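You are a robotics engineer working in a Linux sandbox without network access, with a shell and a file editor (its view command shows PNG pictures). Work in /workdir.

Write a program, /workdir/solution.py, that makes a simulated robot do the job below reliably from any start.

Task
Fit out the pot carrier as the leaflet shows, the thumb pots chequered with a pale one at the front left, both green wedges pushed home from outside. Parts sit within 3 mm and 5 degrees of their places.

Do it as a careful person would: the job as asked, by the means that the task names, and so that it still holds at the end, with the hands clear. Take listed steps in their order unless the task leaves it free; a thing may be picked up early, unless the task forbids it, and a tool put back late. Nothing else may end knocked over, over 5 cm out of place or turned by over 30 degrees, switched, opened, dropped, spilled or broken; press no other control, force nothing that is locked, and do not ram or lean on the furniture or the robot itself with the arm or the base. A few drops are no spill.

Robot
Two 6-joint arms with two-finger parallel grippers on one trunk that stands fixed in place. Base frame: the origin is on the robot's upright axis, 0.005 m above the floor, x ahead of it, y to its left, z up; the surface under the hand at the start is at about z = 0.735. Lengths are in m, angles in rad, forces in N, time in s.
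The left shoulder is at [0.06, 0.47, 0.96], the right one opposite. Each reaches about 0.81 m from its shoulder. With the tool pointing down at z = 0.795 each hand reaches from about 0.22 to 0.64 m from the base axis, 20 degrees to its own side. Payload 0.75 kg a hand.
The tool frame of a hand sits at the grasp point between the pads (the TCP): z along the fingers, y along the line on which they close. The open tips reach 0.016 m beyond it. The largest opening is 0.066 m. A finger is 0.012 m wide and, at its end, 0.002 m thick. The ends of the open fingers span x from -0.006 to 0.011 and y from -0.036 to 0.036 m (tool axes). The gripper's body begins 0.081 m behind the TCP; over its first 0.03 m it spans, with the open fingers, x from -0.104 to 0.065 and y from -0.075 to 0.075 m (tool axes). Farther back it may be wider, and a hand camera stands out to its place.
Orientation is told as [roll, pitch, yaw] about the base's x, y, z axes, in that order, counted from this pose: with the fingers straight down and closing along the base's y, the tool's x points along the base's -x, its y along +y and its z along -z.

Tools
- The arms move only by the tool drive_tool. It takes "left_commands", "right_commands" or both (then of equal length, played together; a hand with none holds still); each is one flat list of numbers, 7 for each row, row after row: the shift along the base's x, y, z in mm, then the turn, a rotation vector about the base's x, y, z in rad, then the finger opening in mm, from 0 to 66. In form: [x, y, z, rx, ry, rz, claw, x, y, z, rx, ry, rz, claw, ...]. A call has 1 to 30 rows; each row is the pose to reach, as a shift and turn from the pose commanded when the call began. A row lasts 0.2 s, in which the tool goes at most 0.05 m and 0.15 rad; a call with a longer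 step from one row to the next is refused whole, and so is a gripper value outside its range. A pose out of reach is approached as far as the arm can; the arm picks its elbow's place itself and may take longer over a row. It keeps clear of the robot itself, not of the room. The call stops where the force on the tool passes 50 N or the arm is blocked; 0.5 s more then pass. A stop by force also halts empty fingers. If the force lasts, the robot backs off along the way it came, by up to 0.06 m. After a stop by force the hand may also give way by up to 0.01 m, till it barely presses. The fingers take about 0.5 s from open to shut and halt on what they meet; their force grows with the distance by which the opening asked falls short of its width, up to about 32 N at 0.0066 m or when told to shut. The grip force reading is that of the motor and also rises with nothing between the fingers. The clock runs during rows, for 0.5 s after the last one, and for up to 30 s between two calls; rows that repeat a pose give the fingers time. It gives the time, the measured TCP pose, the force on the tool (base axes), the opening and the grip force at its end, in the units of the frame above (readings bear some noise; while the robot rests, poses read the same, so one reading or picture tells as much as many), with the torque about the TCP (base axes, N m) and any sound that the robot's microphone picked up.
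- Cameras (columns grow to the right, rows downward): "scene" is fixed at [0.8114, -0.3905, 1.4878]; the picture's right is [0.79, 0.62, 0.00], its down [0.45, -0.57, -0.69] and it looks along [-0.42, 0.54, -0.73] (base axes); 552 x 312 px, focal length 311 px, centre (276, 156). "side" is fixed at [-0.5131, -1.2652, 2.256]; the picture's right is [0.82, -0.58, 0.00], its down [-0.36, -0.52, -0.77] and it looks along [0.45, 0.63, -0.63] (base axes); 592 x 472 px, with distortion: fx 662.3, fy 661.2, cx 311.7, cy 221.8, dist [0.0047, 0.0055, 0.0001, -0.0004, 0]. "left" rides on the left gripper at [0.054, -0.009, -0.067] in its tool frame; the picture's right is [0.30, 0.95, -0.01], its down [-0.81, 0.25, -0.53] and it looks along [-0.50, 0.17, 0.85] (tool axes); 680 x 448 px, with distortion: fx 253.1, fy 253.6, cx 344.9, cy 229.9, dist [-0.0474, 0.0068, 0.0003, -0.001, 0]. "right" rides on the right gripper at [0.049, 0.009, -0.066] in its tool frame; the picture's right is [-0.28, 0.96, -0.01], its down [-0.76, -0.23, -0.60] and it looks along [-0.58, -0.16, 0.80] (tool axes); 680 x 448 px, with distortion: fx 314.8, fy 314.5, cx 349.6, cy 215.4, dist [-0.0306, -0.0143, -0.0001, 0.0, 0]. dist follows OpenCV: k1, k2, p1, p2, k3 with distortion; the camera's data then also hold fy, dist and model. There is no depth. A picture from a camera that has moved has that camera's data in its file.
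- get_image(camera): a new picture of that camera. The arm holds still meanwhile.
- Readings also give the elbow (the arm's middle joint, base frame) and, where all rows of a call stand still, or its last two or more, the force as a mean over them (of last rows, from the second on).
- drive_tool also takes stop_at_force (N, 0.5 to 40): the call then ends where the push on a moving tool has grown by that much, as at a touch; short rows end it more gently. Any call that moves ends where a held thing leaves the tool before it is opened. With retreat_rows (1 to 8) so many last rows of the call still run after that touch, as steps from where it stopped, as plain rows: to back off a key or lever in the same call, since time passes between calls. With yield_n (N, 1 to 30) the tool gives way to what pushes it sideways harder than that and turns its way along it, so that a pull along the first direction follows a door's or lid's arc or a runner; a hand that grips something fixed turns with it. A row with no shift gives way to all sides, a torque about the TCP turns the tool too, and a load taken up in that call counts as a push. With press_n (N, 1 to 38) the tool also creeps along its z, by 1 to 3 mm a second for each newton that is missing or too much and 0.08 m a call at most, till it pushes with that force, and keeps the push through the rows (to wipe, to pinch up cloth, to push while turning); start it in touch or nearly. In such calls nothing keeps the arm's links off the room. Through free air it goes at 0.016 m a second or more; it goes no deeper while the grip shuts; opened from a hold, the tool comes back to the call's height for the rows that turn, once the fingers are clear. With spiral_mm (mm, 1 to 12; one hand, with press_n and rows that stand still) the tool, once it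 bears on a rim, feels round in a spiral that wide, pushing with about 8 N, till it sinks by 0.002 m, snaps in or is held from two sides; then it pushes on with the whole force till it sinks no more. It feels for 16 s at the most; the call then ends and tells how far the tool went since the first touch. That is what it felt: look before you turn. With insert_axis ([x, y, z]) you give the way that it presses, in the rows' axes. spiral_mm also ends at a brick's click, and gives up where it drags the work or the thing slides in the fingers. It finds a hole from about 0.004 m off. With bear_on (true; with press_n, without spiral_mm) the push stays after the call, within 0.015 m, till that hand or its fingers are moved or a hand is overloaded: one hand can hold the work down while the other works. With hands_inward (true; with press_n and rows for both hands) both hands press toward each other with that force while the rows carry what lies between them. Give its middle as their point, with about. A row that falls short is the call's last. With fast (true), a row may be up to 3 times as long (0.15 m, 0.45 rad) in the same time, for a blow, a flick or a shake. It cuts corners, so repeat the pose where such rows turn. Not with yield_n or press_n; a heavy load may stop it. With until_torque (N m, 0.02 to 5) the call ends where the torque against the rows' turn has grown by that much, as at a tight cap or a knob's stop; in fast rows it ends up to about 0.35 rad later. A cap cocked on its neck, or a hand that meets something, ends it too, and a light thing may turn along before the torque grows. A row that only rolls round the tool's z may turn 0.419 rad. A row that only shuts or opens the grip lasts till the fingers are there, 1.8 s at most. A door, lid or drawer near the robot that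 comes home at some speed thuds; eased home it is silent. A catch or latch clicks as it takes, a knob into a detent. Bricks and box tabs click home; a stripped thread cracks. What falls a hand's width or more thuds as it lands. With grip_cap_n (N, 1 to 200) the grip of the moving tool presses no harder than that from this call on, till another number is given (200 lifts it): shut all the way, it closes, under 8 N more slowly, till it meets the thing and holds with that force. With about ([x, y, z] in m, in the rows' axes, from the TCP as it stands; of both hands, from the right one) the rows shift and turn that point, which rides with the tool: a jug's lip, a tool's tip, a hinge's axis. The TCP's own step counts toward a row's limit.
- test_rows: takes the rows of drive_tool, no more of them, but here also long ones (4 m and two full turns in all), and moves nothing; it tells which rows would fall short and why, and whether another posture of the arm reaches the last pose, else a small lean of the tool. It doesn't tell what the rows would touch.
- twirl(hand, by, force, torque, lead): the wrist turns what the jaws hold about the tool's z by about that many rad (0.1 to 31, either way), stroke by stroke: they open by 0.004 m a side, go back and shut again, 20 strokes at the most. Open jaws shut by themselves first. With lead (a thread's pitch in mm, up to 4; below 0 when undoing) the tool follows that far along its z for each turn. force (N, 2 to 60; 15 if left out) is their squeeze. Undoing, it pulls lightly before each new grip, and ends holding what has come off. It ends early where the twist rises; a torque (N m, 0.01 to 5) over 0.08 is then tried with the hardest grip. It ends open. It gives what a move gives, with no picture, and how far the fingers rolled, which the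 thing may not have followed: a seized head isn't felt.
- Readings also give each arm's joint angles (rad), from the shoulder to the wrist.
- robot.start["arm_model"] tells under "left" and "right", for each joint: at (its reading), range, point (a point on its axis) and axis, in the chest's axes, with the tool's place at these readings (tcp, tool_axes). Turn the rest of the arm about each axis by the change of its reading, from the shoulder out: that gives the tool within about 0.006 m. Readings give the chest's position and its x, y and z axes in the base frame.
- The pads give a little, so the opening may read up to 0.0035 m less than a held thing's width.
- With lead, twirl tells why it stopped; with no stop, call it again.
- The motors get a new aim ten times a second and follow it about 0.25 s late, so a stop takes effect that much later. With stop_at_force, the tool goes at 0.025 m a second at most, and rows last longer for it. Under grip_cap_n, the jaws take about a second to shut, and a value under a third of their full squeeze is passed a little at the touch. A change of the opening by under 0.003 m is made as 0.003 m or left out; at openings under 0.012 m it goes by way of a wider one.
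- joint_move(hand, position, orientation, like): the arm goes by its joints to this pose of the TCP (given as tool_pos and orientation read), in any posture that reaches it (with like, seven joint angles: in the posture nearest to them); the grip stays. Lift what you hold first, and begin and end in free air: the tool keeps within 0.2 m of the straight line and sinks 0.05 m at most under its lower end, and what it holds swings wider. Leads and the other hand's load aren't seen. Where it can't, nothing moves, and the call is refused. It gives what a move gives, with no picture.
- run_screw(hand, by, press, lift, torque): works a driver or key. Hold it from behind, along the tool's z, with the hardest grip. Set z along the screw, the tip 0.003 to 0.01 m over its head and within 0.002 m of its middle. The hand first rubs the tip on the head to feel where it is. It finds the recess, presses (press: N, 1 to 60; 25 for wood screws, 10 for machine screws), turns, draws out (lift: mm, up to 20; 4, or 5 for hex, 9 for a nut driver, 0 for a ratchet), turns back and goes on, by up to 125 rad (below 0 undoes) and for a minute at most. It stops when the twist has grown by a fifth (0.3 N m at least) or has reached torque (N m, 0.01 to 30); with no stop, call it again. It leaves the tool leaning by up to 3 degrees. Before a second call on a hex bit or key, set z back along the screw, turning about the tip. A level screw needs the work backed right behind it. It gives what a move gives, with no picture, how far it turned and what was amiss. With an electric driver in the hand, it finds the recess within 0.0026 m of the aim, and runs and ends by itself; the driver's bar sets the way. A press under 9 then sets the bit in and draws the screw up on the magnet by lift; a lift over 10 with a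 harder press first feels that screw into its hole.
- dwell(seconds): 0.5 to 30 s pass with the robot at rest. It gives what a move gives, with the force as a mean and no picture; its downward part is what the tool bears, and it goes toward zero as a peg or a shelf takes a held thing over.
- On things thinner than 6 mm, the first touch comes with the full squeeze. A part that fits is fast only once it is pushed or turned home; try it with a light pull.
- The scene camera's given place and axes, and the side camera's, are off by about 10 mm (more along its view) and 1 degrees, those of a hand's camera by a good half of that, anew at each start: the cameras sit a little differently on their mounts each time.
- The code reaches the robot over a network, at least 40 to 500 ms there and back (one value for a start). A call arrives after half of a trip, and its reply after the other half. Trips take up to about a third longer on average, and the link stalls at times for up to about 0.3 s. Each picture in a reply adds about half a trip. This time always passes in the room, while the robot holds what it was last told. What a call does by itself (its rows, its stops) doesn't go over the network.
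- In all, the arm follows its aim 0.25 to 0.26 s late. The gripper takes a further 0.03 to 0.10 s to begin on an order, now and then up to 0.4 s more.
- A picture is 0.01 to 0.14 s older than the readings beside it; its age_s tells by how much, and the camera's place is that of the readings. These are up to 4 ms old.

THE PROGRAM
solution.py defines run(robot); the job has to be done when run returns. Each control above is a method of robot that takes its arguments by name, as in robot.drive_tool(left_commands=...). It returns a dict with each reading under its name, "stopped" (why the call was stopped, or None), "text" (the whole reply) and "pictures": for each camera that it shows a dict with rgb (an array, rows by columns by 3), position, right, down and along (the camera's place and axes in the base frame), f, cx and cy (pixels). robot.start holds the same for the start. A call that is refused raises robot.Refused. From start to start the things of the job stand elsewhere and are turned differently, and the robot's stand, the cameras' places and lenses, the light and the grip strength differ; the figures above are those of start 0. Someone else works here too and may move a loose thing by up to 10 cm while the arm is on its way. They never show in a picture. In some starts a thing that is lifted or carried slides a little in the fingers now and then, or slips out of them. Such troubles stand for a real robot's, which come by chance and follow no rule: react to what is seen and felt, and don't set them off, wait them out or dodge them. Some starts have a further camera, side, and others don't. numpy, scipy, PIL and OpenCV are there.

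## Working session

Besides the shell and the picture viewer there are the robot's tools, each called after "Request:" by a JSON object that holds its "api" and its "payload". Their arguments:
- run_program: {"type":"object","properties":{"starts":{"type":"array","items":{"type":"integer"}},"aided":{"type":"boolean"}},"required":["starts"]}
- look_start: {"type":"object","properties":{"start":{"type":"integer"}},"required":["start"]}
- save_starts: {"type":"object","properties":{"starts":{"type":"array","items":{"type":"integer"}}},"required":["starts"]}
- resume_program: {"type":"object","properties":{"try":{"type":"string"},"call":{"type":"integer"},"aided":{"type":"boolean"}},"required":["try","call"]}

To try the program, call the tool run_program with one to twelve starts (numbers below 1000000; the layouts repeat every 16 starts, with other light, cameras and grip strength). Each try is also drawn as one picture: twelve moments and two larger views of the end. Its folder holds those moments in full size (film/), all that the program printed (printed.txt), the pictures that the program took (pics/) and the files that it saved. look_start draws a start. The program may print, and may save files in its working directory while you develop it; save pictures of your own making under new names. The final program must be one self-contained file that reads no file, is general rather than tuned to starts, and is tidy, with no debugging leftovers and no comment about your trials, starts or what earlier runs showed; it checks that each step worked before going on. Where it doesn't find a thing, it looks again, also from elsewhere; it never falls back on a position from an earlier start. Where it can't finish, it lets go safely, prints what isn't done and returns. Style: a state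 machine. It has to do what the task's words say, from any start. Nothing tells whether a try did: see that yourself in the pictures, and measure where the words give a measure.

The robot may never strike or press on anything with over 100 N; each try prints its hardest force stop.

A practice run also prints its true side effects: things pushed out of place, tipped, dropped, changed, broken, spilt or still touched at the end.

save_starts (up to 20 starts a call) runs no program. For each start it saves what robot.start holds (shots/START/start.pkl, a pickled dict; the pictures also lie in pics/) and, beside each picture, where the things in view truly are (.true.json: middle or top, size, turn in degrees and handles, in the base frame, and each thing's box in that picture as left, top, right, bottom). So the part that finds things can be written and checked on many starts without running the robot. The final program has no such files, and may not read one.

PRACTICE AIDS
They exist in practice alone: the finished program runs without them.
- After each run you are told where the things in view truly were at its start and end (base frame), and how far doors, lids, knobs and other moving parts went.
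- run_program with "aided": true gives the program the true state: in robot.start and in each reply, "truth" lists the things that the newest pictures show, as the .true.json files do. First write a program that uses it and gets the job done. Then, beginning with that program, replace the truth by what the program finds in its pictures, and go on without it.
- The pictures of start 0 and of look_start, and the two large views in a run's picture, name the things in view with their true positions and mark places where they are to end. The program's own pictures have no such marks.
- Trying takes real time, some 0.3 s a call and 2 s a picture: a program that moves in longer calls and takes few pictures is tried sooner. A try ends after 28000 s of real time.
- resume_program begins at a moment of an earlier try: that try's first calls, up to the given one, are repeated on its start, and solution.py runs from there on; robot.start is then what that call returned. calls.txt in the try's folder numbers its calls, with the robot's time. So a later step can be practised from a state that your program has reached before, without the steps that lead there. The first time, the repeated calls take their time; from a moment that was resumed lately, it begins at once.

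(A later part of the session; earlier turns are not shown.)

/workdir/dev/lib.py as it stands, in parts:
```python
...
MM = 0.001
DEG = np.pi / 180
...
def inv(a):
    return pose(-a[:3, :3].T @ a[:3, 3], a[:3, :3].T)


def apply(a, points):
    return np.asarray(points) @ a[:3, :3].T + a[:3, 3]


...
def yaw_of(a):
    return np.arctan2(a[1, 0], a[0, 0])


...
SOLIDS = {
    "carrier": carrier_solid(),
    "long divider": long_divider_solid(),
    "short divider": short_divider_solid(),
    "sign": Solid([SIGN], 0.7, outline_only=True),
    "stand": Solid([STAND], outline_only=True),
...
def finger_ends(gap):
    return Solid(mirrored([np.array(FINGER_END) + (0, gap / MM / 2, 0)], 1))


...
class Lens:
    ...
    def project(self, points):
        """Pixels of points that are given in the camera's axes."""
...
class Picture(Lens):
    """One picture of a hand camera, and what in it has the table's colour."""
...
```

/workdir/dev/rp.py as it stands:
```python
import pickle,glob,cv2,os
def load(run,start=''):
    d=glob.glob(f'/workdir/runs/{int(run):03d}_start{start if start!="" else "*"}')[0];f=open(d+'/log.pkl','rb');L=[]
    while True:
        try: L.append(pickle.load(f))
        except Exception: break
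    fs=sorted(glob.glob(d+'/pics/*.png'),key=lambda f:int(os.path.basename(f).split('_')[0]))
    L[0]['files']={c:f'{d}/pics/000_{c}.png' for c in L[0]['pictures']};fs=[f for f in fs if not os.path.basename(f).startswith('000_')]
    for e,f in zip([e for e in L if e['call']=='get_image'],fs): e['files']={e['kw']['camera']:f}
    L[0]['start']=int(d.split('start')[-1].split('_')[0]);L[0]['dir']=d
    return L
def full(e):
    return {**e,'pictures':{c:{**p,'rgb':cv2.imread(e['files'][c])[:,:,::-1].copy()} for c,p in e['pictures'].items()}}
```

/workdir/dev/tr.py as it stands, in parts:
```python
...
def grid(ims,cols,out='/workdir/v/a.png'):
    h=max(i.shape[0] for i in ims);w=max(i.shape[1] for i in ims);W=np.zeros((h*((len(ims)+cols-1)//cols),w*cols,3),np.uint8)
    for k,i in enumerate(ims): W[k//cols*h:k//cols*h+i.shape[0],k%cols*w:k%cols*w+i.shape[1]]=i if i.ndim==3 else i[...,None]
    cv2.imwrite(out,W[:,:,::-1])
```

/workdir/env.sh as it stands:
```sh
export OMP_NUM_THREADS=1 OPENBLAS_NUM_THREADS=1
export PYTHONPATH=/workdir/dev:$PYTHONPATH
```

```bash
cd /workdir && . env.sh && python3 - <<'E'
from rp import *
L=load(12,32)
for n in (0,272,273,372,383):
    e=L[n]
    print(n,e['call'],[ {k:v for k,v in t.items() if k not in('box','handles')} for t in e.get('truth',[]) if 'sign' in str(t.get('name')) or 'carrier'==str(t.get('name'))[-7:]])
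E
cat src/c_vision.py
```

```text
0 start [{'name': 'pot carrier', 'centre': [0.472, 0.152, 0.812], 'size': [0.273, 0.141, 0.153], 'yaw': -90.0, 'tilt': 0, 'foot_top_z': [0.735, 0.888]}, {'name': 'black sign', 'centre': [0.284, 0.447, 0.766], 'size': [0.059, 0.004, 0.055], 'yaw': -89.0, 'tilt': 0, 'foot_top_z': [0.739, 0.794]}]
272 get_image [{'name': 'pot carrier', 'centre': [0.471, 0.15, 0.812], 'size': [0.273, 0.141, 0.153], 'yaw': -90.0, 'tilt': 0, 'foot_top_z': [0.735, 0.888]}, {'name': 'black sign', 'centre': [0.406, 0.15, 0.802], 'size': [0.059, 0.004, 0.055], 'yaw': -89.0, 'tilt': 1, 'foot_top_z': [0.774, 0.829]}]
273 get_image [{'name': 'pot carrier', 'centre': [0.471, 0.15, 0.812], 'size': [0.273, 0.141, 0.153], 'yaw': -90.0, 'tilt': 0, 'foot_top_z': [0.735, 0.888]}, {'name': 'black sign', 'centre': [0.407, 0.15, 0.802], 'size': [0.059, 0.004, 0.055], 'yaw': -89.0, 'tilt': 1, 'foot_top_z': [0.774, 0.829]}]
372 get_image [{'name': 'pot carrier', 'centre': [0.471, 0.15, 0.812], 'size': [0.273, 0.141, 0.153], 'yaw': -90.0, 'tilt': 0, 'foot_top_z': [0.735, 0.888]}, {'name': 'black sign', 'centre': [0.407, 0.15, 0.798], 'size': [0.059, 0.004, 0.055], 'yaw': -88.0, 'tilt': 0, 'foot_top_z': [0.77, 0.825]}]
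383 get_image [{'name': 'pot carrier', 'centre': [0.471, 0.15, 0.812], 'size': [0.273, 0.141, 0.153], 'yaw': -90.0, 'tilt': 0, 'foot_top_z': [0.735, 0.888]}, {'name': 'black sign', 'centre': [0.407, 0.15, 0.77], 'size': [0.059, 0.004, 0.055], 'yaw': -89.0, 'tilt': 0, 'foot_top_z': [0.743, 0.798]}]


# ---------------------------------------------------------------- pictures

BINS = 8


def oriented_edges(colour, cap=0.07):
    """For each of BINS directions, how strongly the colour changes that way and no other."""
    logs = np.log(colour + 25)
    gx, gy = cv2.Sobel(logs, -1, 1, 0, scale=1 / 8), cv2.Sobel(logs, -1, 0, 1, scale=1 / 8)
    ones = np.ones((1, 3), np.float32)
    xx, xy, yy = (cv2.transform(p, ones) for p in (gx * gx, gx * gy, gy * gy))
    maps = []
    for angle in np.arange(BINS) * np.pi / BINS:
        c, s = float(np.cos(angle)), float(np.sin(angle))
        across = np.maximum(xx * (c * c) + xy * (2 * c * s) + yy * (s * s), 0)
        lead = np.sqrt(across) - 1.5 * np.sqrt(np.maximum(xx + yy - across, 0))
        maps.append(np.clip((lead - 0.015) / cap, 0, 1))
    return maps


def bin_of(normals):
    return np.round(np.arctan2(normals[..., 1], normals[..., 0]) / np.pi * BINS).astype(int) % BINS


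class Lens:
    def __init__(self, data):
        self.size = np.array(np.shape(data["rgb"])[1::-1])
        self.focal = np.array([data["f"], data.get("fy", data["f"])])
        self.centre = np.array([data["cx"], data["cy"]]) - 0.5
        self.dist = np.array(data.get("dist", np.zeros(5)), float)

    def project(self, points):
        """Pixels of points that are given in the camera's axes."""
        z = np.maximum(points[..., 2], 1e-3)
        x, y = points[..., 0] / z, points[..., 1] / z
        rr = np.minimum(x * x + y * y, 3.5)
        k1, k2, p1, p2, k3 = (float(k) for k in self.dist)
        gain = 1 + rr * (k1 + rr * (k2 + rr * k3))
        bent = 2 * np.clip(p1 * y + p2 * x, -0.02, 0.02)
        return (np.stack([x * (gain + bent) + p2 * rr, y * (gain + bent) + p1 * rr], -1)
                * self.focal + self.centre)

    def rays(self, pixels):
        """Directions in the camera's axes."""
        flat = ((np.reshape(pixels, (-1, 1, 2)) - self.centre) / self.focal).astype(float)
        flat = cv2.undistortPoints(flat, np.eye(3), self.dist)[:, 0]
        return np.c_[flat, np.ones(len(flat))]

    def inside(self, pixels, margin=4):
        return ((pixels > margin) & (pixels < self.size - 1 - margin)).all(-1)


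class Picture(Lens):
    """One picture of a hand camera, and what in it has the table's colour."""

    def __init__(self, data, table_hue=None):
        super().__init__(data)
        rgb = np.asarray(data["rgb"], np.float32)
        self.hand = self.read = self.gap = self.camera = self.other_arm = None
        self.colour = cv2.GaussianBlur(rgb, (0, 0), 0.6)
        self.soft = cv2.GaussianBlur(rgb, (0, 0), 1.1)
        self.grain = 1.5 * np.median(np.abs(self.colour - self.soft)[::3, ::3]) + 0.1
        logs = np.log(self.soft + 8)
        self.red, self.yellow = logs[..., 0] - logs[..., 1], logs[..., 1] - logs[..., 2]
        self.table_hue = table_hue or self._table_hue()
        red, yellow, grey = self.table_hue
        cool = np.clip((0.72 - (self.red - red) / max(grey - red, 0.1)) / 0.25, 0, 1)
        green = np.clip((self.yellow - yellow - 0.17) / 0.1, 0, 1)
        lit = np.clip((self.soft[..., 1] - 15) / 15, 0, 1)
        self.table = cool * (1 - green) * lit
        level = self.soft.max(2)
        usual = np.average(level[::4, ::4], weights=self.table[::4, ::4] + 0.001)
        warmth = self.red - grey + 0.5 * (self.yellow - yellow)
        self.stuff = {"green": cool * green * lit, "wood": np.clip((warmth - 0.06) / 0.08, 0, 1),
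                      "black": np.clip((1.2 - level / usual) / 0.2, 0, 1) * (1 - self.table),
                      "any": 1 - self.table}
        self._edge_maps = {}

    def _table_hue(self):
        """The table's hue, as the least red in view, and the redness of plain grey."""
        level = self.soft[..., 1]
        lit = level > 40
        cool = lit & (self.red < np.percentile(self.red[lit], 10) + 0.09)
        red, yellow = float(np.median(self.red[cool])), float(np.median(self.yellow[cool]))
        plain = (level > 70) & (self.red > red + 0.1)
        plain &= self.yellow <= np.percentile(self.yellow[plain], 25) + 0.05
        return red, yellow, float(np.median(self.red[plain]))

    def pixels(self, world_points):
        return self.project(apply(inv(self.camera), world_points))

    @staticmethod
    def sample(image, pixels):
        grid = np.asarray(pixels, np.float32)
        flat = grid.ndim == 2
        out = cv2.remap(image, grid[None] if flat else grid, None, cv2.INTER_LINEAR,
                        borderMode=cv2.BORDER_REPLICATE)
        return out[0] if flat else out

    def paleness(self, world_points):
        """Grows with the brightness of these points against the table, and falls with redness."""
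        pixels, level = self.pixels(world_points), self.soft[..., 1].copy()
        rows, columns = np.indices(level.shape)[:, ::4, ::4]
        apart = np.hypot(columns - pixels[:, 0].mean(), rows - pixels[:, 1].mean())
        near = self.table[::4, ::4] / (1 + (apart / 100) ** 4) + 1e-9
        bright = np.percentile(self.sample(level, pixels), 85) + 1
        return (np.log(bright / np.average(level[::4, ::4], weights=near))
                - 2 * (np.median(self.sample(self.red, pixels)) - self.table_hue[2]))

    def edge_maps(self, blur):
        if 0 not in self._edge_maps:
            self._edge_maps[0] = oriented_edges(self.soft)
        if blur not in self._edge_maps:
            kernel = np.ones((2 * int(blur * 0.6) + 1,) * 2, np.uint8)
            self._edge_maps[blur] = np.array([cv2.GaussianBlur(cv2.dilate(m, kernel), (0, 0), blur)
                                              for m in self._edge_maps[0]])
        return self._edge_maps[blur]

    def steps_across(self, pixels, normals, reach):
        """Colour steps along each normal: their distances and how sure each is.

        The normals point out of the part, so a step with table behind it is not the part's.
        """
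        at = np.arange(-reach - 2, reach + 1.01, 0.5)
        lines = pixels[:, None] + normals[:, None] * at[:, None]
        side = normals[:, None, ::-1] * (1, -1)
        colour = sum(self.sample(self.colour, lines + k * side) for k in (-1.3, 0, 1.3)) / 3
        slope = np.linalg.norm(colour[:, 2:] - colour[:, :-2], axis=2)
        before, peak, after = slope[:, 2:-2], slope[:, 3:-1], slope[:, 4:]
        level = colour[:, 4:-2].mean(2) + 25
        sure = np.clip((peak - 2.2 * self.grain - 0.025 * level) / (0.13 * level), 0, 1)
        sure *= (peak >= before) & (peak > after)
        sure *= 1 - 0.9 * self.sample(self.table, lines[:, :-6])
        places = at[4:-2] + 0.25 * np.clip((before - after) / (before - 2 * peak + after - 1e-6),
                                           -1, 1)
        best = np.argsort(-sure, axis=1)[:, :4]
        return np.take_along_axis(places, best, 1), np.take_along_axis(sure, best, 1)


# ---------------------------------------------------------------- fitting a solid to a picture

class EdgeFit:
    """Fits one solid to one picture.

    A step has seven numbers: a shift and a turn in the solid's own axes, and a change of scale.
    """

    PIXEL_VARIANCE = 0.7 ** 2
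    BEVEL = 0.3 * MM

    def __init__(self, picture, solid, seen_as, scale, screens=(), usable=None):
        self.picture, self.solid, self.seen_as, self.scale = picture, solid, seen_as, scale
        self.screens = screens
        self.usable = np.ones(len(solid.points), bool) if usable is None else usable
        self.step = np.zeros(7)
        self.share = self.snug = self.merit = 0.0
        self.chosen = self._visible(self.step)
        self.count = len(self.chosen)
        self.information, self.pull, self.stiffness = np.zeros((7, 7)), np.zeros(7), None

    def _placed(self, step, chosen):
        place, scale = nudged(self.seen_as, step[:6]), self.scale + step[6]
        points = apply(place, self.solid.points[chosen] * scale)
        pixels = self.picture.project(points)
        along = self.solid.along[chosen] @ place[:3, :3].T
        return place, scale, points, pixels, self.picture.project(points + along * MM) - pixels

    def _visible(self, step, most=420):
        solid, chosen = self.solid, np.flatnonzero(self.usable)
        place, scale, points, pixels, along = self._placed(step, chosen)
        density = solid.rank[chosen] / (np.linalg.norm(along, axis=1) + 1e-9)
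        shown = self.picture.inside(pixels) & (points[:, 2] > 0.02) & (density < 0.45)
        if shown.sum() > 3 * most:
            shown &= density < np.sort(density[shown])[3 * most]
        chosen, points, density = chosen[shown], points[shown], density[shown]
        lifted = solid.points[chosen] + solid.outward[chosen] * 0.1 * MM
        free = solid.hit(inv(place)[:3, 3] / scale, lifted) > (9 if solid.outline_only else 1)
        for shape, grown in self.screens:
            nearer = points[free] - unit(points[free]) * (1.5 * MM + 2 * grown)
            free[free] = ~shape.hides(np.zeros(3), nearer, grown)
        return chosen[free][np.argsort(density[free])[:most]]

    def _linearised(self, step, chosen):
        """Pixels, outward normals, and how far a step moves each pixel along its normal."""
        place, scale, points, pixels, along = self._placed(step, chosen)
        normals = unit(along[:, ::-1] * (-1, 1))
        moved = self.picture.project(points[:, None] + place[:3, :3].T * 1e-5) - pixels[:, None]
        slope = (moved * normals[:, None]).sum(2) / 1e-5
        sign = np.where((slope * self.solid.outward[chosen]).sum(1) < 0, -1, 1)[:, None]
        slope, own = slope * sign, self.solid.points[chosen]
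        rows = np.c_[slope, np.cross(own * scale, slope), (slope * own).sum(1)]
        return pixels, normals * sign, rows

    def _rough_scores(self, steps, chosen, bins, blur):
        own = (self.solid.points[chosen] * (self.scale + steps[:, 6, None, None]))
        turns = self.seen_as[:3, :3] @ Rotation.from_rotvec(steps[:, 3:6]).as_matrix()
        points = own @ turns.transpose(0, 2, 1) + apply(self.seen_as, steps[:, :3])[:, None]
        pixels = self.picture.project(points.astype(np.float32))
        at = np.clip(pixels + 0.5, 0, self.picture.size - 1).astype(int)
        return self.picture.edge_maps(blur)[bins, at[..., 1], at[..., 0]].mean(1)

    def _search(self, spread, rows, normals):
        """A few distinct steps within the spread at which edges line up roughly."""
        random = np.random.default_rng(0)
        chosen, bins = self.chosen[:110], bin_of(normals[:110])
        root = np.linalg.cholesky(spread)
        sizes, axes = np.linalg.svd(rows @ root / np.sqrt(len(rows)), full_matrices=False)[1:]
        root = root @ axes.T
        blurs = [b for b in (5, 2.5, 1.2) if b < sizes[0] * 0.7] or [1.2]
        number = int(np.clip(25 * np.prod(np.maximum(1, 1.5 * sizes / blurs[0])), 150, 4000))
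        tries = random.normal(size=(number, 7)) * np.where(sizes > 0.4 * blurs[0], 1.3, 0.2)
        for blur in np.repeat(blurs, 2):
            scores = (self._rough_scores(tries @ root.T, chosen, bins, blur)
                      - 0.002 * (tries ** 2).sum(1))
            tries, kept = tries[np.argsort(-scores)[:200]], []
            while len(tries) and len(kept) < 8:
                kept.append(tries[0])
                tries = tries[np.linalg.norm((tries - tries[0]) * sizes, axis=1) > 1.3 * blur]
            jolts = random.normal(size=(40, 1, 7)) * np.minimum(0.45 * blur / (sizes + 1e-9), 0.5)
            jolts[0] = 0
            tries = (np.array(kept) + jolts).reshape(-1, 7)
        return np.array(kept[:3]) @ root.T

    def _refined(self, step, stiffness, first_reach):
        chosen = self._visible(step) if step.any() else self.chosen
        if len(chosen) < 12:
            return None
        for reach, widths in ((first_reach, (first_reach / 2, first_reach / 3, 1.0)),
                              (2.5, (0.9, 0.7, 0.7))):
            pixels, normals, rows = self._linearised(step, chosen)
            places, sure = self.picture.steps_across(pixels, normals, reach)
            blur = np.hypot(1, self.BEVEL * np.linalg.norm(rows[:, :3], axis=1, keepdims=True))
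            places, rows = places / blur, rows / blur
            change, each = np.zeros(7), np.arange(len(rows))
            for width in widths:
                misses = places - (rows @ change)[:, None]
                weights = sure / (1 + (misses / width) ** 2) ** 2
                best = weights.argmax(1)
                weighted = rows.T * weights[each, best] / self.PIXEL_VARIANCE
                information = weighted @ rows
                pull = weighted @ places[each, best]
                change = np.linalg.solve(information + stiffness, pull - stiffness @ step)
            pull = pull + information @ step
            step = step + change
        misses = places - (rows @ change)[:, None]
        met = (np.minimum(1, 4 * sure) * np.clip(2 - np.abs(misses) / 0.7, 0, 1)).max(1)
        ways = np.abs(self.solid.along[chosen]).argmax(1)
        share = np.average(met, weights=(np.bincount(ways)[ways] + 8.0) ** -0.6)
        snug = (np.minimum(1, 4 * sure) * np.exp(-2 * misses ** 2)).max(1).mean()
        merit = share - step @ stiffness @ step / (60 + 2 * len(chosen))
        return merit, share, snug, step, information, pull, len(chosen)

    def solve(self, spread):
        """Finds the best step, given the covariance of the steps that are to be expected."""
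        if self.count < 12:
            return self
        spread = spread + np.eye(7) * 1e-11
        _, normals, rows = self._linearised(np.zeros(7), self.chosen)
        doubt = np.percentile(np.sqrt(((rows @ spread) * rows).sum(1)), 90)
        starts = [np.zeros(7)] + (list(self._search(spread, rows, normals)) if doubt > 1.6 else [])
        self.stiffness = np.linalg.inv(spread)
        found = [f for f in (self._refined(s, self.stiffness, 4.0) for s in starts) if f]
        if found:
            (self.merit, self.share, self.snug, self.step, self.information, self.pull,
             self.count) = max(found, key=lambda f: f[0])
        return self
```

```bash
cd /workdir && . env.sh && cat > dev/bias.py <<'E'
# bias.py run start : true minus estimated yaw / position of held parts (and carrier)
import sys,pickle
from rp import *
from lib import *
np.set_printoptions(precision=2,suppress=True,linewidth=200)
def snaps(d):
    f=open(d+'/snaps.pkl','rb');S=[]
    while True:
        try: S.append(pickle.load(f))
        except Exception: return S
NAMES={'carrier':'pot carrier','sign':'black sign','long divider':'long divider','short divider':'short divider','handle':'carrier handle'}
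if __name__=='__main__':
  for st in sys.argv[2:]:
    L=load(sys.argv[1],st);R={}
    for s in snaps(L[0]['dir']):
        T=L[s['n']].get('truth',[])
        car=[p for k,p,_ in s['bodies'] if k=='carrier']
        if not car: continue
        for k,p,_ in s['bodies']:
            if k not in NAMES: continue
            c=apply(p,SOLIDS[k].middle*s['scale']);rel=apply(inv(car[0]),p[:3,3])
            if k!='carrier' and (abs(rel[0])>.1 or abs(rel[1])>.08): continue
            tag=k if k=='carrier' else k+(' held' if .02<rel[2]<.06 else ' seated' if rel[2]<.012 else ' high')
            for t in T:
                if t['name']==NAMES[k] and np.linalg.norm(t['centre']-c)<.015:
                    R.setdefault(tag,[]).append([*(t['centre']-c)/MM,(t['yaw']-yaw_of(p)/DEG+45)%90-45])
    print(st)
    for k,v in sorted(R.items()): v=np.array(v);print('  %-22s'%k,len(v),v.mean(0),'yaw range %.2f..%.2f'%(v[:,3].max()-.5,v[:,3].min()+.5))
E
python3 dev/bias.py 12 32 34 35 39 | grep -v -e high -e handle
```

```text
32
  carrier                380 [-1.08 -3.13  0.31 -0.71] yaw range -0.64..-0.39
  long divider held      10 [-0.73 -2.99  0.14 -0.36] yaw range -0.70..-0.12
  long divider seated    365 [-0.85 -3.33  0.98 -0.66] yaw range -0.34..-0.46
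  short divider held     24 [-0.91 -2.86  0.34 -0.2 ] yaw range -0.33..-0.31
  short divider seated   964 [-1.02 -2.91  1.   -0.72] yaw range -0.63..-0.53
  sign held              72 [-1.71 -3.17  0.75  0.36] yaw range 0.60..0.14
  sign seated            195 [-1.16 -3.04  1.07 -0.06] yaw range -0.26..-0.07
34
  carrier                254 [0.86 1.95 1.28 0.23] yaw range 0.11..-5.38
  long divider held      10 [ 0.14  2.24  2.47 -0.02] yaw range -0.20..0.17
  long divider seated    234 [0.45 2.15 1.93 0.22] yaw range 0.07..0.19
  short divider held     48 [ 0.29  2.39  2.06 -0.48] yaw range 0.08..-8.83
  short divider seated   538 [ 0.66  2.19  1.75 -0.14] yaw range 0.07..-0.02
  sign held              6 [ 0.81  0.6   1.77 -0.63] yaw range -0.95..-0.40
  sign seated            126 [ 1.38  1.28  2.21 -0.2 ] yaw range -0.33..-0.22
35
  carrier                300 [-4.45 -3.3   1.23 -0.66] yaw range -0.86..-0.41
  long divider held      6 [-4.25 -3.42  1.43 -0.45] yaw range -0.57..-0.18
  long divider seated    286 [-4.77 -2.78  1.57 -0.65] yaw range -0.88..-0.57
  short divider held     20 [-4.36 -3.04  1.57 -0.14] yaw range -0.35..-0.23
  short divider seated   737 [-4.54 -3.24  1.65 -0.29] yaw range -0.24..-0.41
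  sign held              22 [-5.45 -3.72  2.4   0.25] yaw range 0.22..0.53
  sign seated            194 [-5.51 -3.32  3.02 -0.15] yaw range 0.17..-0.20
39
  carrier                393 [-4.71  1.89  0.12  0.18] yaw range 0.28..0.06
  long divider held      6 [-4.44  1.63  0.75 -0.08] yaw range -0.45..0.31
  long divider seated    379 [-4.9   1.21  0.82  0.2 ] yaw range 0.22..0.12
  short divider held     18 [-4.83  1.86  0.79  0.23] yaw range 0.06..0.19
  short divider seated   1030 [-4.46  1.83  0.77  0.16] yaw range 0.25..-0.06
  sign held              12 [-5.3   1.19  1.41  0.78] yaw range 0.72..0.77
  sign seated            299 [-4.86  1.55  1.16  0.46] yaw range 0.73..0.57
```

```bash
cd /workdir && cat src/d_world.py
```

```text
# ---------------------------------------------------------------- what is known of the scene

def doubt(shift, turn):
    """Covariance of a pose from standard deviations in mm and degrees."""
    return np.diag(np.r_[np.ones(3) * shift * MM, np.ones(3) * turn * DEG] ** 2)


def in_own_axes(spread, place):
    """A covariance that is given along the outer axes, told in a pose's own."""
    turn = adjoint(pose(rot=place[:3, :3].T))
    return turn @ spread @ turn.T


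class Body:
    """A thing whose pose is kept relative to what it rests on or is held by."""

    def __init__(self, kind, parent, local, slots):
        self.kind, self.parent, self.local, self.slots = kind, parent, local, slots
        self.sightings = self.misses = 0
        self.seen, self.fits = None, []
        self.shades, self.keyhole_vote = [], 0.0

    @property
    def solid(self):
        return SOLIDS[self.kind]

    @property
    def place(self):
        return self.local if self.parent is None else self.parent.place @ self.local

    def motion(self, size):
        """How the body moves in the base frame with each number of the filter's state."""
        out = np.zeros((6, size)) if self.parent is None else self.parent.motion(size)
        out[:, self.slots] += adjoint(self.place)
        return out

    def correct(self, change):
        self.local = nudged(self.local, change[self.slots])


def told_camera(data):
    u, _, vt = np.linalg.svd(np.array([data["right"], data["down"], data["along"]]).T)
    return pose(data["position"], u @ vt)


class Hand:
    """Where a hand truly is: its readings, put right by the errors found so far."""

    ERRORS = np.r_[0.015, 0.015, 0.015, 0.04, 0.04, 0.04, np.full(7, 0.008),
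                   np.full(3, 0.001), 0.003, 0.003]
    DRIFT = doubt(0.7, 0.12)
    NOISE = doubt(0.2, 0.06)

    def __init__(self, start, name, scene):
        self.name, self.chain = name, Chain(start, name)
        self.gap = start[name + "_finger_gap"]
        self.read = read_pose(start, name)
        self.q = self.chain.joints(self.read)
        self.told_mount = inv(self.read) @ told_camera(start["pictures"][name])
        self.lens = Lens(start["pictures"][name])
        self.errors, self.drift, self.noise = np.zeros(len(self.ERRORS)), np.zeros(6), np.zeros(6)
        self.error_slots = scene.grow(np.diag(self.ERRORS ** 2))
        self.drift_slots, self.noise_slots = scene.grow(self.DRIFT), scene.grow(self.NOISE)
        self.camera = Body("camera", self, self.told_mount, scene.grow(doubt((3.5, 3.5, 6), 0.45)))
        self.table_hue, self.calibrations = None, 0
        self.place = self.true_pose(self.read)

    def _joint_errors(self, q):
        """What each error adds to each joint: an offset, and sag under the links' weight."""
        axes, _, tool = self.chain.links(q)
        upper, fore = np.sin(q[1] + UPPER_BEND), np.sin(q[1] + q[2])
        hand = axes @ np.array([-tool[1, 2], tool[0, 2], 0])
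        sag = np.zeros((6, 7))
        sag[1, :3], sag[2, 3:5] = (upper, fore, hand[1]), (fore, hand[2])
        sag[3, 5], sag[4, 6] = hand[3], hand[4]
        return np.c_[np.eye(6), sag]

    def true_pose(self, read):
        q, foot = self.chain.joints(read), pose(self.chain.shoulder)
        bent = self.chain.tool(q + self._joint_errors(q) @ self.errors[:13])
        tool = bent @ inv(self.chain.tool(q)) @ read
        return nudged(nudged(foot, np.r_[self.errors[13:], 0]) @ inv(foot) @ tool,
                      self.drift + self.noise)

    def reading_for(self, place):
        """What the arm reads when the tool truly is at this pose."""
        read = place
        for _ in range(4):
            read = read @ inv(self.true_pose(read)) @ place
        return read

    def motion(self, size):
        axes, points, _ = self.chain.links(self.q)
        screws = np.c_[np.cross(points, axes), axes].T
        out = np.zeros((6, size))
        out[:, self.error_slots] = np.c_[screws @ self._joint_errors(self.q),
                                         adjoint(pose(self.chain.shoulder))[:, :5]]
        out[:, self.drift_slots] = out[:, self.noise_slots] = adjoint(self.place)
        return out

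    def correct(self, change):
        self.errors = self.errors + change[self.error_slots]
        self.drift = self.drift + change[self.drift_slots]
        self.noise = self.noise + change[self.noise_slots]
        self.camera.correct(change)
        self.place = self.true_pose(self.read)

    def shapes(self):
        return self.chain.shapes(self.place, self.gap)


def with_scale(spread, scale_doubt):
    out = np.pad(spread, (0, 1))
    out[6, 6] = scale_doubt ** 2
    return out


MODEL_DOUBT = with_scale(doubt(0.1, 0.04), 0.001)
SETTLING = with_scale(doubt(0.4, 0.3), 0.005)
EDGE_ON = 0.22


def mean_of(fits, value, spare):
    """The mean over the points of several fits, with some spare points that count nought."""
    return sum(value(fit) * fit.count for fit in fits) / (sum(fit.count for fit in fits) + spare)


def worth(fits):
    return mean_of(fits, lambda fit: fit.share + fit.snug, 10)


class Scene:
    """A Kalman filter over the parts' poses, their common scale and the arms' errors."""

    def __init__(self, start):
        self.spread = np.zeros((0, 0))
        self.scale, self.scale_slot = 0.965, self.grow(np.eye(1) * 0.03 ** 2)
        self.hands = {name: Hand(start, name, self) for name in HANDS}
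        self.table = Body("table", None, pose((0, 0, 0.74)), self.grow(doubt((0, 0, 8), 0)))
        self.own_width = self.hands["left"].chain.shoulder[1] + 0.1
        self.ground = Ground(self.own_width)
        self.trunk = Shape(TRUNK, pose(start["chest position"]))
        self.bodies = []
        self.spare_slots = []

    @property
    def table_z(self):
        return self.table.local[2, 3]

    def grow(self, spread):
        old, more = len(self.spread), len(spread)
        self.spread = np.pad(self.spread, (0, more))
        self.spread[old:, old:] = spread
        return slice(old, old + more)

    def _fade(self, slots, keep, fresh):
        self.spread[slots] *= keep
        self.spread[:, slots] *= keep
        self.spread[slots, slots] += (1 - keep ** 2) * fresh

    def of_kind(self, kind):
        return [b for b in self.bodies if b.kind == kind]

    def held_by(self, hand):
        return next((b for b in self.bodies if b.parent is hand), None)

    def other_hand(self, hand):
        return next(h for h in self.hands.values() if h is not hand)

    def shape(self, body, place=None):
        return Shape(body.solid, body.place if place is None else place, self.scale)

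    def shapes(self, but=()):
        return [self.shape(b) for b in self.bodies if b not in but]

    def add(self, kind, place, spread, parent=None):
        slots = self.spare_slots.pop() if self.spare_slots else self.grow(spread)
        self.bodies.append(Body(kind, None, place, slots))
        self.put(self.bodies[-1], parent or self.table, place, spread)
        return self.bodies[-1]

    def remove(self, body):
        if body in self.bodies:
            self.bodies.remove(body)
            self.spare_slots.append(body.slots)

    def put(self, body, parent, place, spread):
        """The body now goes with this parent, at about this pose."""
        body.parent, body.local, body.misses = parent, inv(parent.place) @ place, 0
        self._fade(body.slots, 0, spread)

    def loosen(self, body, spread):
        self.spread[body.slots, body.slots] += spread

    def turn(self, body, by):
        """Gives a body other axes, where its shape lets it be taken either way."""
        carry = adjoint(inv(by))
        body.local = body.local @ by
        self.spread[body.slots] = carry @ self.spread[body.slots]
        self.spread[:, body.slots] = self.spread[:, body.slots] @ carry.T

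    def set_reading(self, hand, read):
        way = offset(hand.read, read)
        gone = np.linalg.norm(way[:3]) / 0.4 + np.linalg.norm(way[3:]) / 1.5
        slow, quick = np.exp(-gone), np.exp(-20 * gone)
        self._fade(hand.drift_slots, slow, hand.DRIFT)
        self._fade(hand.noise_slots, quick, hand.NOISE)
        hand.drift, hand.noise = hand.drift * slow, hand.noise * quick
        hand.read, hand.q = read, hand.chain.joints(read)
        hand.place = hand.true_pose(read)

    def _rows(self, body, other):
        """How the state moves the body, in its own axes, against the other."""
        size = len(self.spread)
        rows = np.zeros((7, size))
        rows[:6] = adjoint(inv(body.place)) @ (body.motion(size) - other.motion(size))
        rows[6, self.scale_slot] = body.kind in SOLIDS
        return rows

    def doubt_between(self, body, other):
        rows = self._rows(body, other)
        return rows @ self.spread @ rows.T

    def absorb(self, body, camera, fit):
        rows = self._rows(body, camera)
        shared = self.spread @ rows.T
        gain = shared @ np.linalg.inv(np.eye(7) + fit.information @ (rows @ shared + MODEL_DOUBT))
        change = gain @ fit.pull
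        self.spread -= gain @ fit.information @ shared.T
        self.spread = (self.spread + self.spread.T) / 2
        self.scale += change[self.scale_slot][0]
        for thing in [self.table, *self.hands.values(), *self.bodies]:
            thing.correct(change)

    def take_in(self, hand, data):
        """Makes a Picture of a camera's data; these also tell where the arm reads itself."""
        self.set_reading(hand, told_camera(data) @ inv(hand.told_mount))
        picture = Picture(data, hand.table_hue)
        picture.hand, picture.read, picture.gap = hand, hand.read, hand.gap
        picture.camera, picture.other_arm = hand.camera.place, self.other_hand(hand).shapes()
        return picture

    def screens(self, picture, but=()):
        """What may hide things in a picture, in the camera's axes, each with a margin."""
        back = inv(picture.camera)
        fingers = finger_shapes(inv(picture.hand.camera.local), picture.gap)
        arm = zip(picture.other_arm, (1.5 * MM, 1.5 * MM, 4 * MM, 10 * MM))
        return ([(finger, 0.6 * MM) for finger in fingers]
                + [(Shape(s.solid, back @ s.place), margin) for s, margin in arm]
                + [(self.shape(b, back @ b.place), 0.0) for b in self.bodies if b not in but])

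    @contextlib.contextmanager
    def looking_back(self):
        """For work on earlier pictures; the hands' readings are put back afterwards."""
        readings = {hand: hand.read for hand in self.hands.values()}
        yield
        for hand, read in readings.items():
            self.set_reading(hand, read)

    @contextlib.contextmanager
    def supposing(self, body, place):
        local, body.local = body.local, inv(body.parent.place) @ place
        yield
        body.local = local

    def recall(self, picture):
        """Goes back to the posture in which a picture was taken."""
        self.set_reading(picture.hand, picture.read)
        picture.camera = picture.hand.camera.place

    def edge_fit(self, picture, kind, place, but=(), usable=None):
        solid = SOLIDS[kind]
        if kind == "sign" and abs(unit((picture.camera - place)[:3, 3]) @ place[:3, 1]) < EDGE_ON:
            usable = np.zeros(len(solid.points), bool)
        return EdgeFit(picture, solid, inv(picture.camera) @ place, self.scale,
                       self.screens(picture, but), usable)

    def see_fingers(self, picture):
        """Finds how the camera sits on its hand from the fingers in its picture."""
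        hand = picture.hand
        solid = finger_ends(hand.gap)
        fingers = self.add("fingers", hand.place, doubt(0.15, 0.15), hand)
        fit = EdgeFit(picture, solid, inv(hand.camera.local), 1.0,
                      usable=solid.points[:, 2] > solid.low[2] + 0.5 * MM)
        fit.solve(self.doubt_between(fingers, hand.camera))
        if fit.share > 0.45:
            self.absorb(fingers, hand.camera, fit)
        self.remove(fingers)
        picture.camera = hand.camera.place
        return fit

    def _fit(self, picture, body, step=np.zeros(7), more=0.0):
        fit = self.edge_fit(picture, body.kind, nudged(body.place, step[:6]), [body])
        return fit.solve(self.doubt_between(body, picture.hand.camera) + more)

    def _fit_as_moved(self, body, more, least):
        """A fit at another pose that all the pictures bear out clearly better, or None."""
        best, most = None, worth(body.fits) + 0.04
        for picture in (fit.picture for fit in body.fits):
            moved = self._fit(picture, body, more=more)
            if moved.share > least + 0.08 + 10 / moved.count:
                left = 4 * np.linalg.inv(moved.information + moved.stiffness)
                fits = [moved] + [self._fit(fit.picture, body, moved.step, left)
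                                  for fit in body.fits if fit.picture is not picture]
                value = (worth(fits) - 10 / sum(fit.count for fit in fits)
                         - 0.006 * moved.step @ moved.stiffness @ moved.step)
                if value > most:
                    best, most = moved, value
        return best

    def see(self, pictures, body, more=None, least=0.55):
        """Fits a known body: True if it is there, False if not, None if it can't be told.

        With more, a covariance, it is also sought as if it had been moved by about that much.
        """
        body.fits = [fit for fit in (self._fit(p, body) for p in pictures) if fit.count >= 25]
        if not body.fits:
            return None
        fits = body.fits
        if more is not None and min(fit.share for fit in fits) < 0.96:
            moved = self._fit_as_moved(body, np.pad(more, (0, 1)), least)
            if moved:
                self.loosen(body, more)
                fits[:] = [moved] + [fit for fit in fits if fit.picture is not moved.picture]
        fresh = True
        for k, picture in enumerate([fit.picture for fit in fits]):
            fits[k] = fits[k] if fresh else self._fit(picture, body)
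            if fits[k].share > least + 5 / (fits[k].count + 1):
                self.absorb(body, picture.hand.camera, fits[k])
                body.sightings, fresh = body.sightings + 1, False
                for each in pictures:
                    each.camera = each.hand.camera.place
        return bool(not fresh and mean_of(fits, lambda fit: fit.share, 0) > least)

    def study_pot(self, picture, pot):
        """Notes how pale a pot is, and whether it fits better a quarter turn round."""
        as_is, turned = (self.edge_fit(picture, "pot", pot.place @ by, [pot]).solve(SETTLING)
                         for by in (np.eye(4), QUARTER_TURN))
        if as_is.share > 0.6 and as_is.count > 60:
            within = (pot.solid.points - pot.solid.outward * 2 * MM)[as_is.chosen]
            pot.shades.append(picture.paleness(apply(pot.place, within * self.scale)))
            pot.keyhole_vote += as_is.count * (as_is.snug - turned.snug)
            if pot.keyhole_vote < 0:
                self.turn(pot, QUARTER_TURN)
                pot.keyhole_vote *= -1
```

```bash
cd /workdir && . env.sh && cat dev/ov.py dev/tr.py; grep -h "in\[" runs/012_start32/trace.txt | awk '$1<183' | sed 's/.*in\[/[/' | awk 'NR%3==0' | cut -c1-50 | tr '\n' ' '
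```

```text
# ov.py run start n[p][,n...] [zoom] [cols] [kind]: pictures with the believed edges; with kind, cropped round the nearest such body
from tr import *
import rp
def snaps(L):
    f=open(L[0]['dir']+'/snaps.pkl','rb');S={}
    while True:
        try: s=pickle.load(f);S[s['n']]=s
        except Exception: return S
if __name__=='__main__':
  L=rp.load(sys.argv[1],sys.argv[2]);S=snaps(L);ims=[];z=float(sys.argv[4]) if len(sys.argv)>4 else 1
  for a in sys.argv[3].split(','):
    n=min(S,key=lambda k:abs(k-int(a.rstrip('p'))));e=[e for e in L if e['n']==n][0];c=e['kw']['camera'];p=Picture(rp.full(e)['pictures'][c]);s=S[n];F=[]
    sh=[Shape(SOLIDS[k],inv(s['camera'])@T,s['scale']) for k,T,_ in s['bodies']];fi=[(x,0) for T,g in s['hands'].values() for x in finger_shapes(inv(s['camera'])@T,g)]
    for (k,T,seen),me in zip(s['bodies'],sh):
        if a[-1]!='p': F.append((EdgeFit(p,SOLIDS[k],me.place,s['scale'],[(x,0) for x in sh if x is not me]+fi),(0,0,255) if k=='carrier' else (255,0,0) if seen else (255,255,0)))
    im=draw(p,F,z)
    if len(sys.argv)>6:
        me=min([x for x,b in zip(sh,s['bodies']) if b[0].startswith(sys.argv[6])],key=lambda x:min(np.linalg.norm(x.middle-(inv(s['camera'])@T)[:3,3]) for T,g in s['hands'].values()))
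        u=(p.size-p.project(me.middle))*z;x,y=np.clip(u-(170,150),0,np.array(im.shape[1::-1])-(340,300)).astype(int);im=im[y:y+300,x:x+340].copy()
    cv2.putText(im,str(n)+c[0],(3,15),0,.5,(255,255,0));ims.append(im)
  grid(ims,int(sys.argv[5]) if len(sys.argv)>5 else 2)
# truth helpers + overlay drawing (import after lib)
import json,glob,sys,pickle,time
sys.path.insert(0,'/workdir/dev')
from lib import *
np.set_printoptions(suppress=True,linewidth=220)
KIND={'pot carrier':'carrier','black sign':'sign','carrier handle':'handle','locking wedge':'wedge','pale thumb pot':'pot','dark thumb pot':'pot','long divider':'long divider','short divider':'short divider'}
def truth_list(items):
    out=[];sc=[t['size'][0]/.3352 for t in items if t['name']=='carrier handle'];sc=sc[0] if sc else .965
    for t in items:
        if t['name'] not in KIND: continue
        k=KIND[t['name']];T=flat_pose(*t['centre'],t['yaw']*DEG)@pose(-SOLIDS[k].middle*sc)
        if not any(k==o[0] and np.linalg.norm(o[1][:3,3]-T[:3,3])<.004 for o in out): out.append((k,T,t['name']))
    return out,sc
def truth(start):
    items=[]
    for f in glob.glob(f'/workdir/shots/{start%16}/pics/*.true.json'):
        j=json.load(open(f));items+=j if isinstance(j,list) else j.get('things',j.get('truth'))
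    return truth_list(items)
def draw(p,fits,z=1):
    im=cv2.resize(((p.colour/255)**.75*255).astype(np.uint8),None,fx=z,fy=z,interpolation=cv2.INTER_CUBIC)
    for f,c in fits:
        ch=f._visible(f.step)
        if len(ch):
            for u in f._placed(f.step,ch)[3]: cv2.circle(im,tuple(int(round(x)) for x in (u+.5)*z-.5),0 if z<2 else 1,c,-1)
    return im[::-1,::-1].copy()
def grid(ims,cols,out='/workdir/v/a.png'):
    h=max(i.shape[0] for i in ims);w=max(i.shape[1] for i in ims);W=np.zeros((h*((len(ims)+cols-1)//cols),w*cols,3),np.uint8)
    for k,i in enumerate(ims): W[k//cols*h:k//cols*h+i.shape[0],k%cols*w:k%cols*w+i.shape[1]]=i if i.ndim==3 else i[...,None]
    cv2.imwrite(out,W[:,:,::-1])
[-1.0 -0.0 -0.9 | -0.0 -0.3 0.0] gap 6.6 car 476.9 [-1.0 -0.0 -1.1 | 0.0 -1.0 0.0] gap 6.6 car 476.7  [-1.0 -0.1 -1.0 | -0.0 -1.0 0.0] gap 6.6 car 476.7 [0.3 0.1 0.1 | -0.3 -0.2 0.1] gap 6.6 car 476.7 15 [0.3 0.0 -0.4 | -0.5 1.9 0.0] gap 6.6 car 479.2 15 [0.3 0.0 -0.5 | -0.5 2.1 -0.0] gap 6.6 car 479.2 1 [0.9 0.1 -0.3 | -0.0 0.7 -0.1] gap 6.6 car 479.6 1 [1.0 0.1 -0.4 | 0.0 0.5 -0.1] gap 6.6 car 479.4 15 [-0.2 0.2 0.2 | -0.0 -0.2 0.1] gap 6.6 [1.0 0.1 -1.0 | 0.2 -0.1 0.1] gap 6.6 car 477.4 15 [0.7 0.0 -0.9 | 0.2 0.0 0.0] gap 6.6 car 477.0 154 
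```

```bash
cd /workdir && . env.sh && cat > dev/t_sign2.py <<'E'
from ov import *
ims=[]
for run,st,n in ((12,32,272),(12,35,217),(12,39,200),(12,34,275)):
    L=rp.load(run,st);S=snaps(L)
    n=min([k for k in S if L[k]['kw']['camera']=='left'],key=lambda k:abs(k-n));e=L[n];p=Picture(rp.full(e)['pictures']['left']);s=S[n]
    T=inv(s['camera'])@[T for k,T,_ in s['bodies'] if k=='sign'][0];z=4
    im=cv2.resize((np.clip(p.colour/150,0,1)**.7*255).astype(np.uint8),None,fx=z,fy=z,interpolation=cv2.INTER_CUBIC)
    C=np.array(list(itertools.product(*zip(SOLIDS['sign'].low,SOLIDS['sign'].high))))
    U=(p.project(apply(T,C*s['scale']))+.5)*z-.5
    for i in range(8):
        for j in range(i):
            if (C[i]!=C[j]).sum()==1:
                for t in np.linspace(0,1,25): cv2.circle(im,tuple(int(round(x)) for x in U[i]*t+U[j]*(1-t)),1,(255,0,0),-1)
    x,y=(U.max(0)-(300,560)).astype(int);x,y=(U.min(0)-(20,20)).astype(int)
    ims.append(im[y:y+600,x:x+300][::-1,::-1]);print(st,n,(inv(T)[:3,3]/MM).round(0))
grid(ims,4)
E
python3 dev/t_sign2.py
```

```text
32 272 [ 17.  17. 145.]
35 216 [-12.  13. 142.]
39 199 [ 17.  16. 128.]
34 275 [-38. -16. 115.]
```

View /workdir/v/a.png

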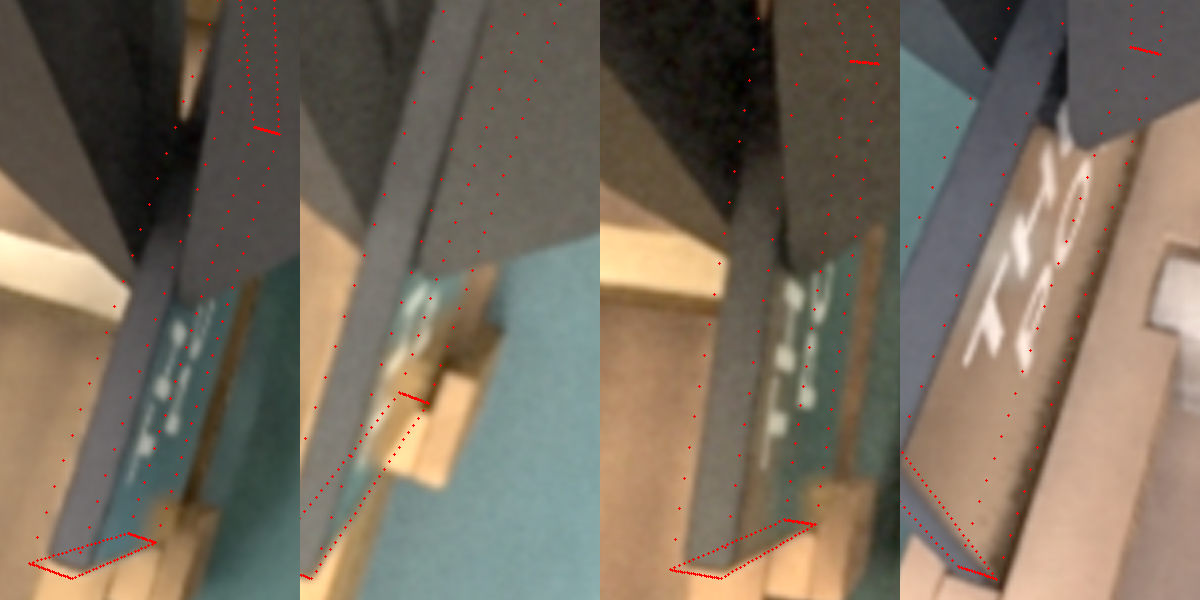

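```bash
cd /workdir && . env.sh && cat > dev/t_sign2.py <<'E'
from ov import *
ims=[]
for run,st,n,kind in ((12,32,172,'short'),(12,32,197,'sign'),(12,32,194,'sign'),(12,32,378,'sign')):
    L=rp.load(run,st);S=snaps(L)
    n=min([k for k in S if L[k]['kw']['camera']=='left'],key=lambda k:abs(k-n));e=L[n];p=Picture(rp.full(e)['pictures']['left']);s=S[n]
    H,g=s['hands']['left'];H=inv(s['camera'])@H
    k,T=min([(k,inv(s['camera'])@T) for k,T,_ in s['bodies'] if k.startswith(kind)],key=lambda x:np.linalg.norm(x[1][:3,3]-H[:3,3]));z=4
    im=cv2.resize((np.clip(p.colour/(150 if kind=='sign' else 230),0,1)**.7*255).astype(np.uint8),None,fx=z,fy=z,interpolation=cv2.INTER_CUBIC)
    C=np.array(list(itertools.product(*zip(SOLIDS[k].low,SOLIDS[k].high))));P=apply(T,C*s['scale'])
    def dots(P,c):
        for u in (p.project(P)+.5)*z-.5: cv2.circle(im,tuple(int(round(x)) for x in u),1,c,-1)
    for i in range(8):
        for j in range(i):
            if (C[i]!=C[j]).sum()==1 and C[i][2]>0 and C[j][2]>0: dots(np.linspace(P[i],P[j],60),(255,0,0))
    dots(apply(H,finger_ends(g).points),(0,255,0))
    x,y=((p.project(apply(H,np.array([.004,0,.016]))))*z-(150,300)).astype(int)
    ims.append(im[y:y+600,x:x+300][::-1,::-1]);print(st,n,g,(inv(T)[:3,3]/MM).round(0))
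grid(ims,4)
E
python3 dev/t_sign2.py; grep -n "see_fingers" src/*.py
```

```text
32 173 0.0066 [ 22. -16. 116.]
32 197 0.0027 [ 20.  15. 142.]
32 194 0.0298 [ 20.  17. 142.]
32 377 0.0027 [ 20.  16. 143.]
src/d_world.py:280:    def see_fingers(self, picture):
src/i_job.py:209:                scene.see_fingers(picture)
```

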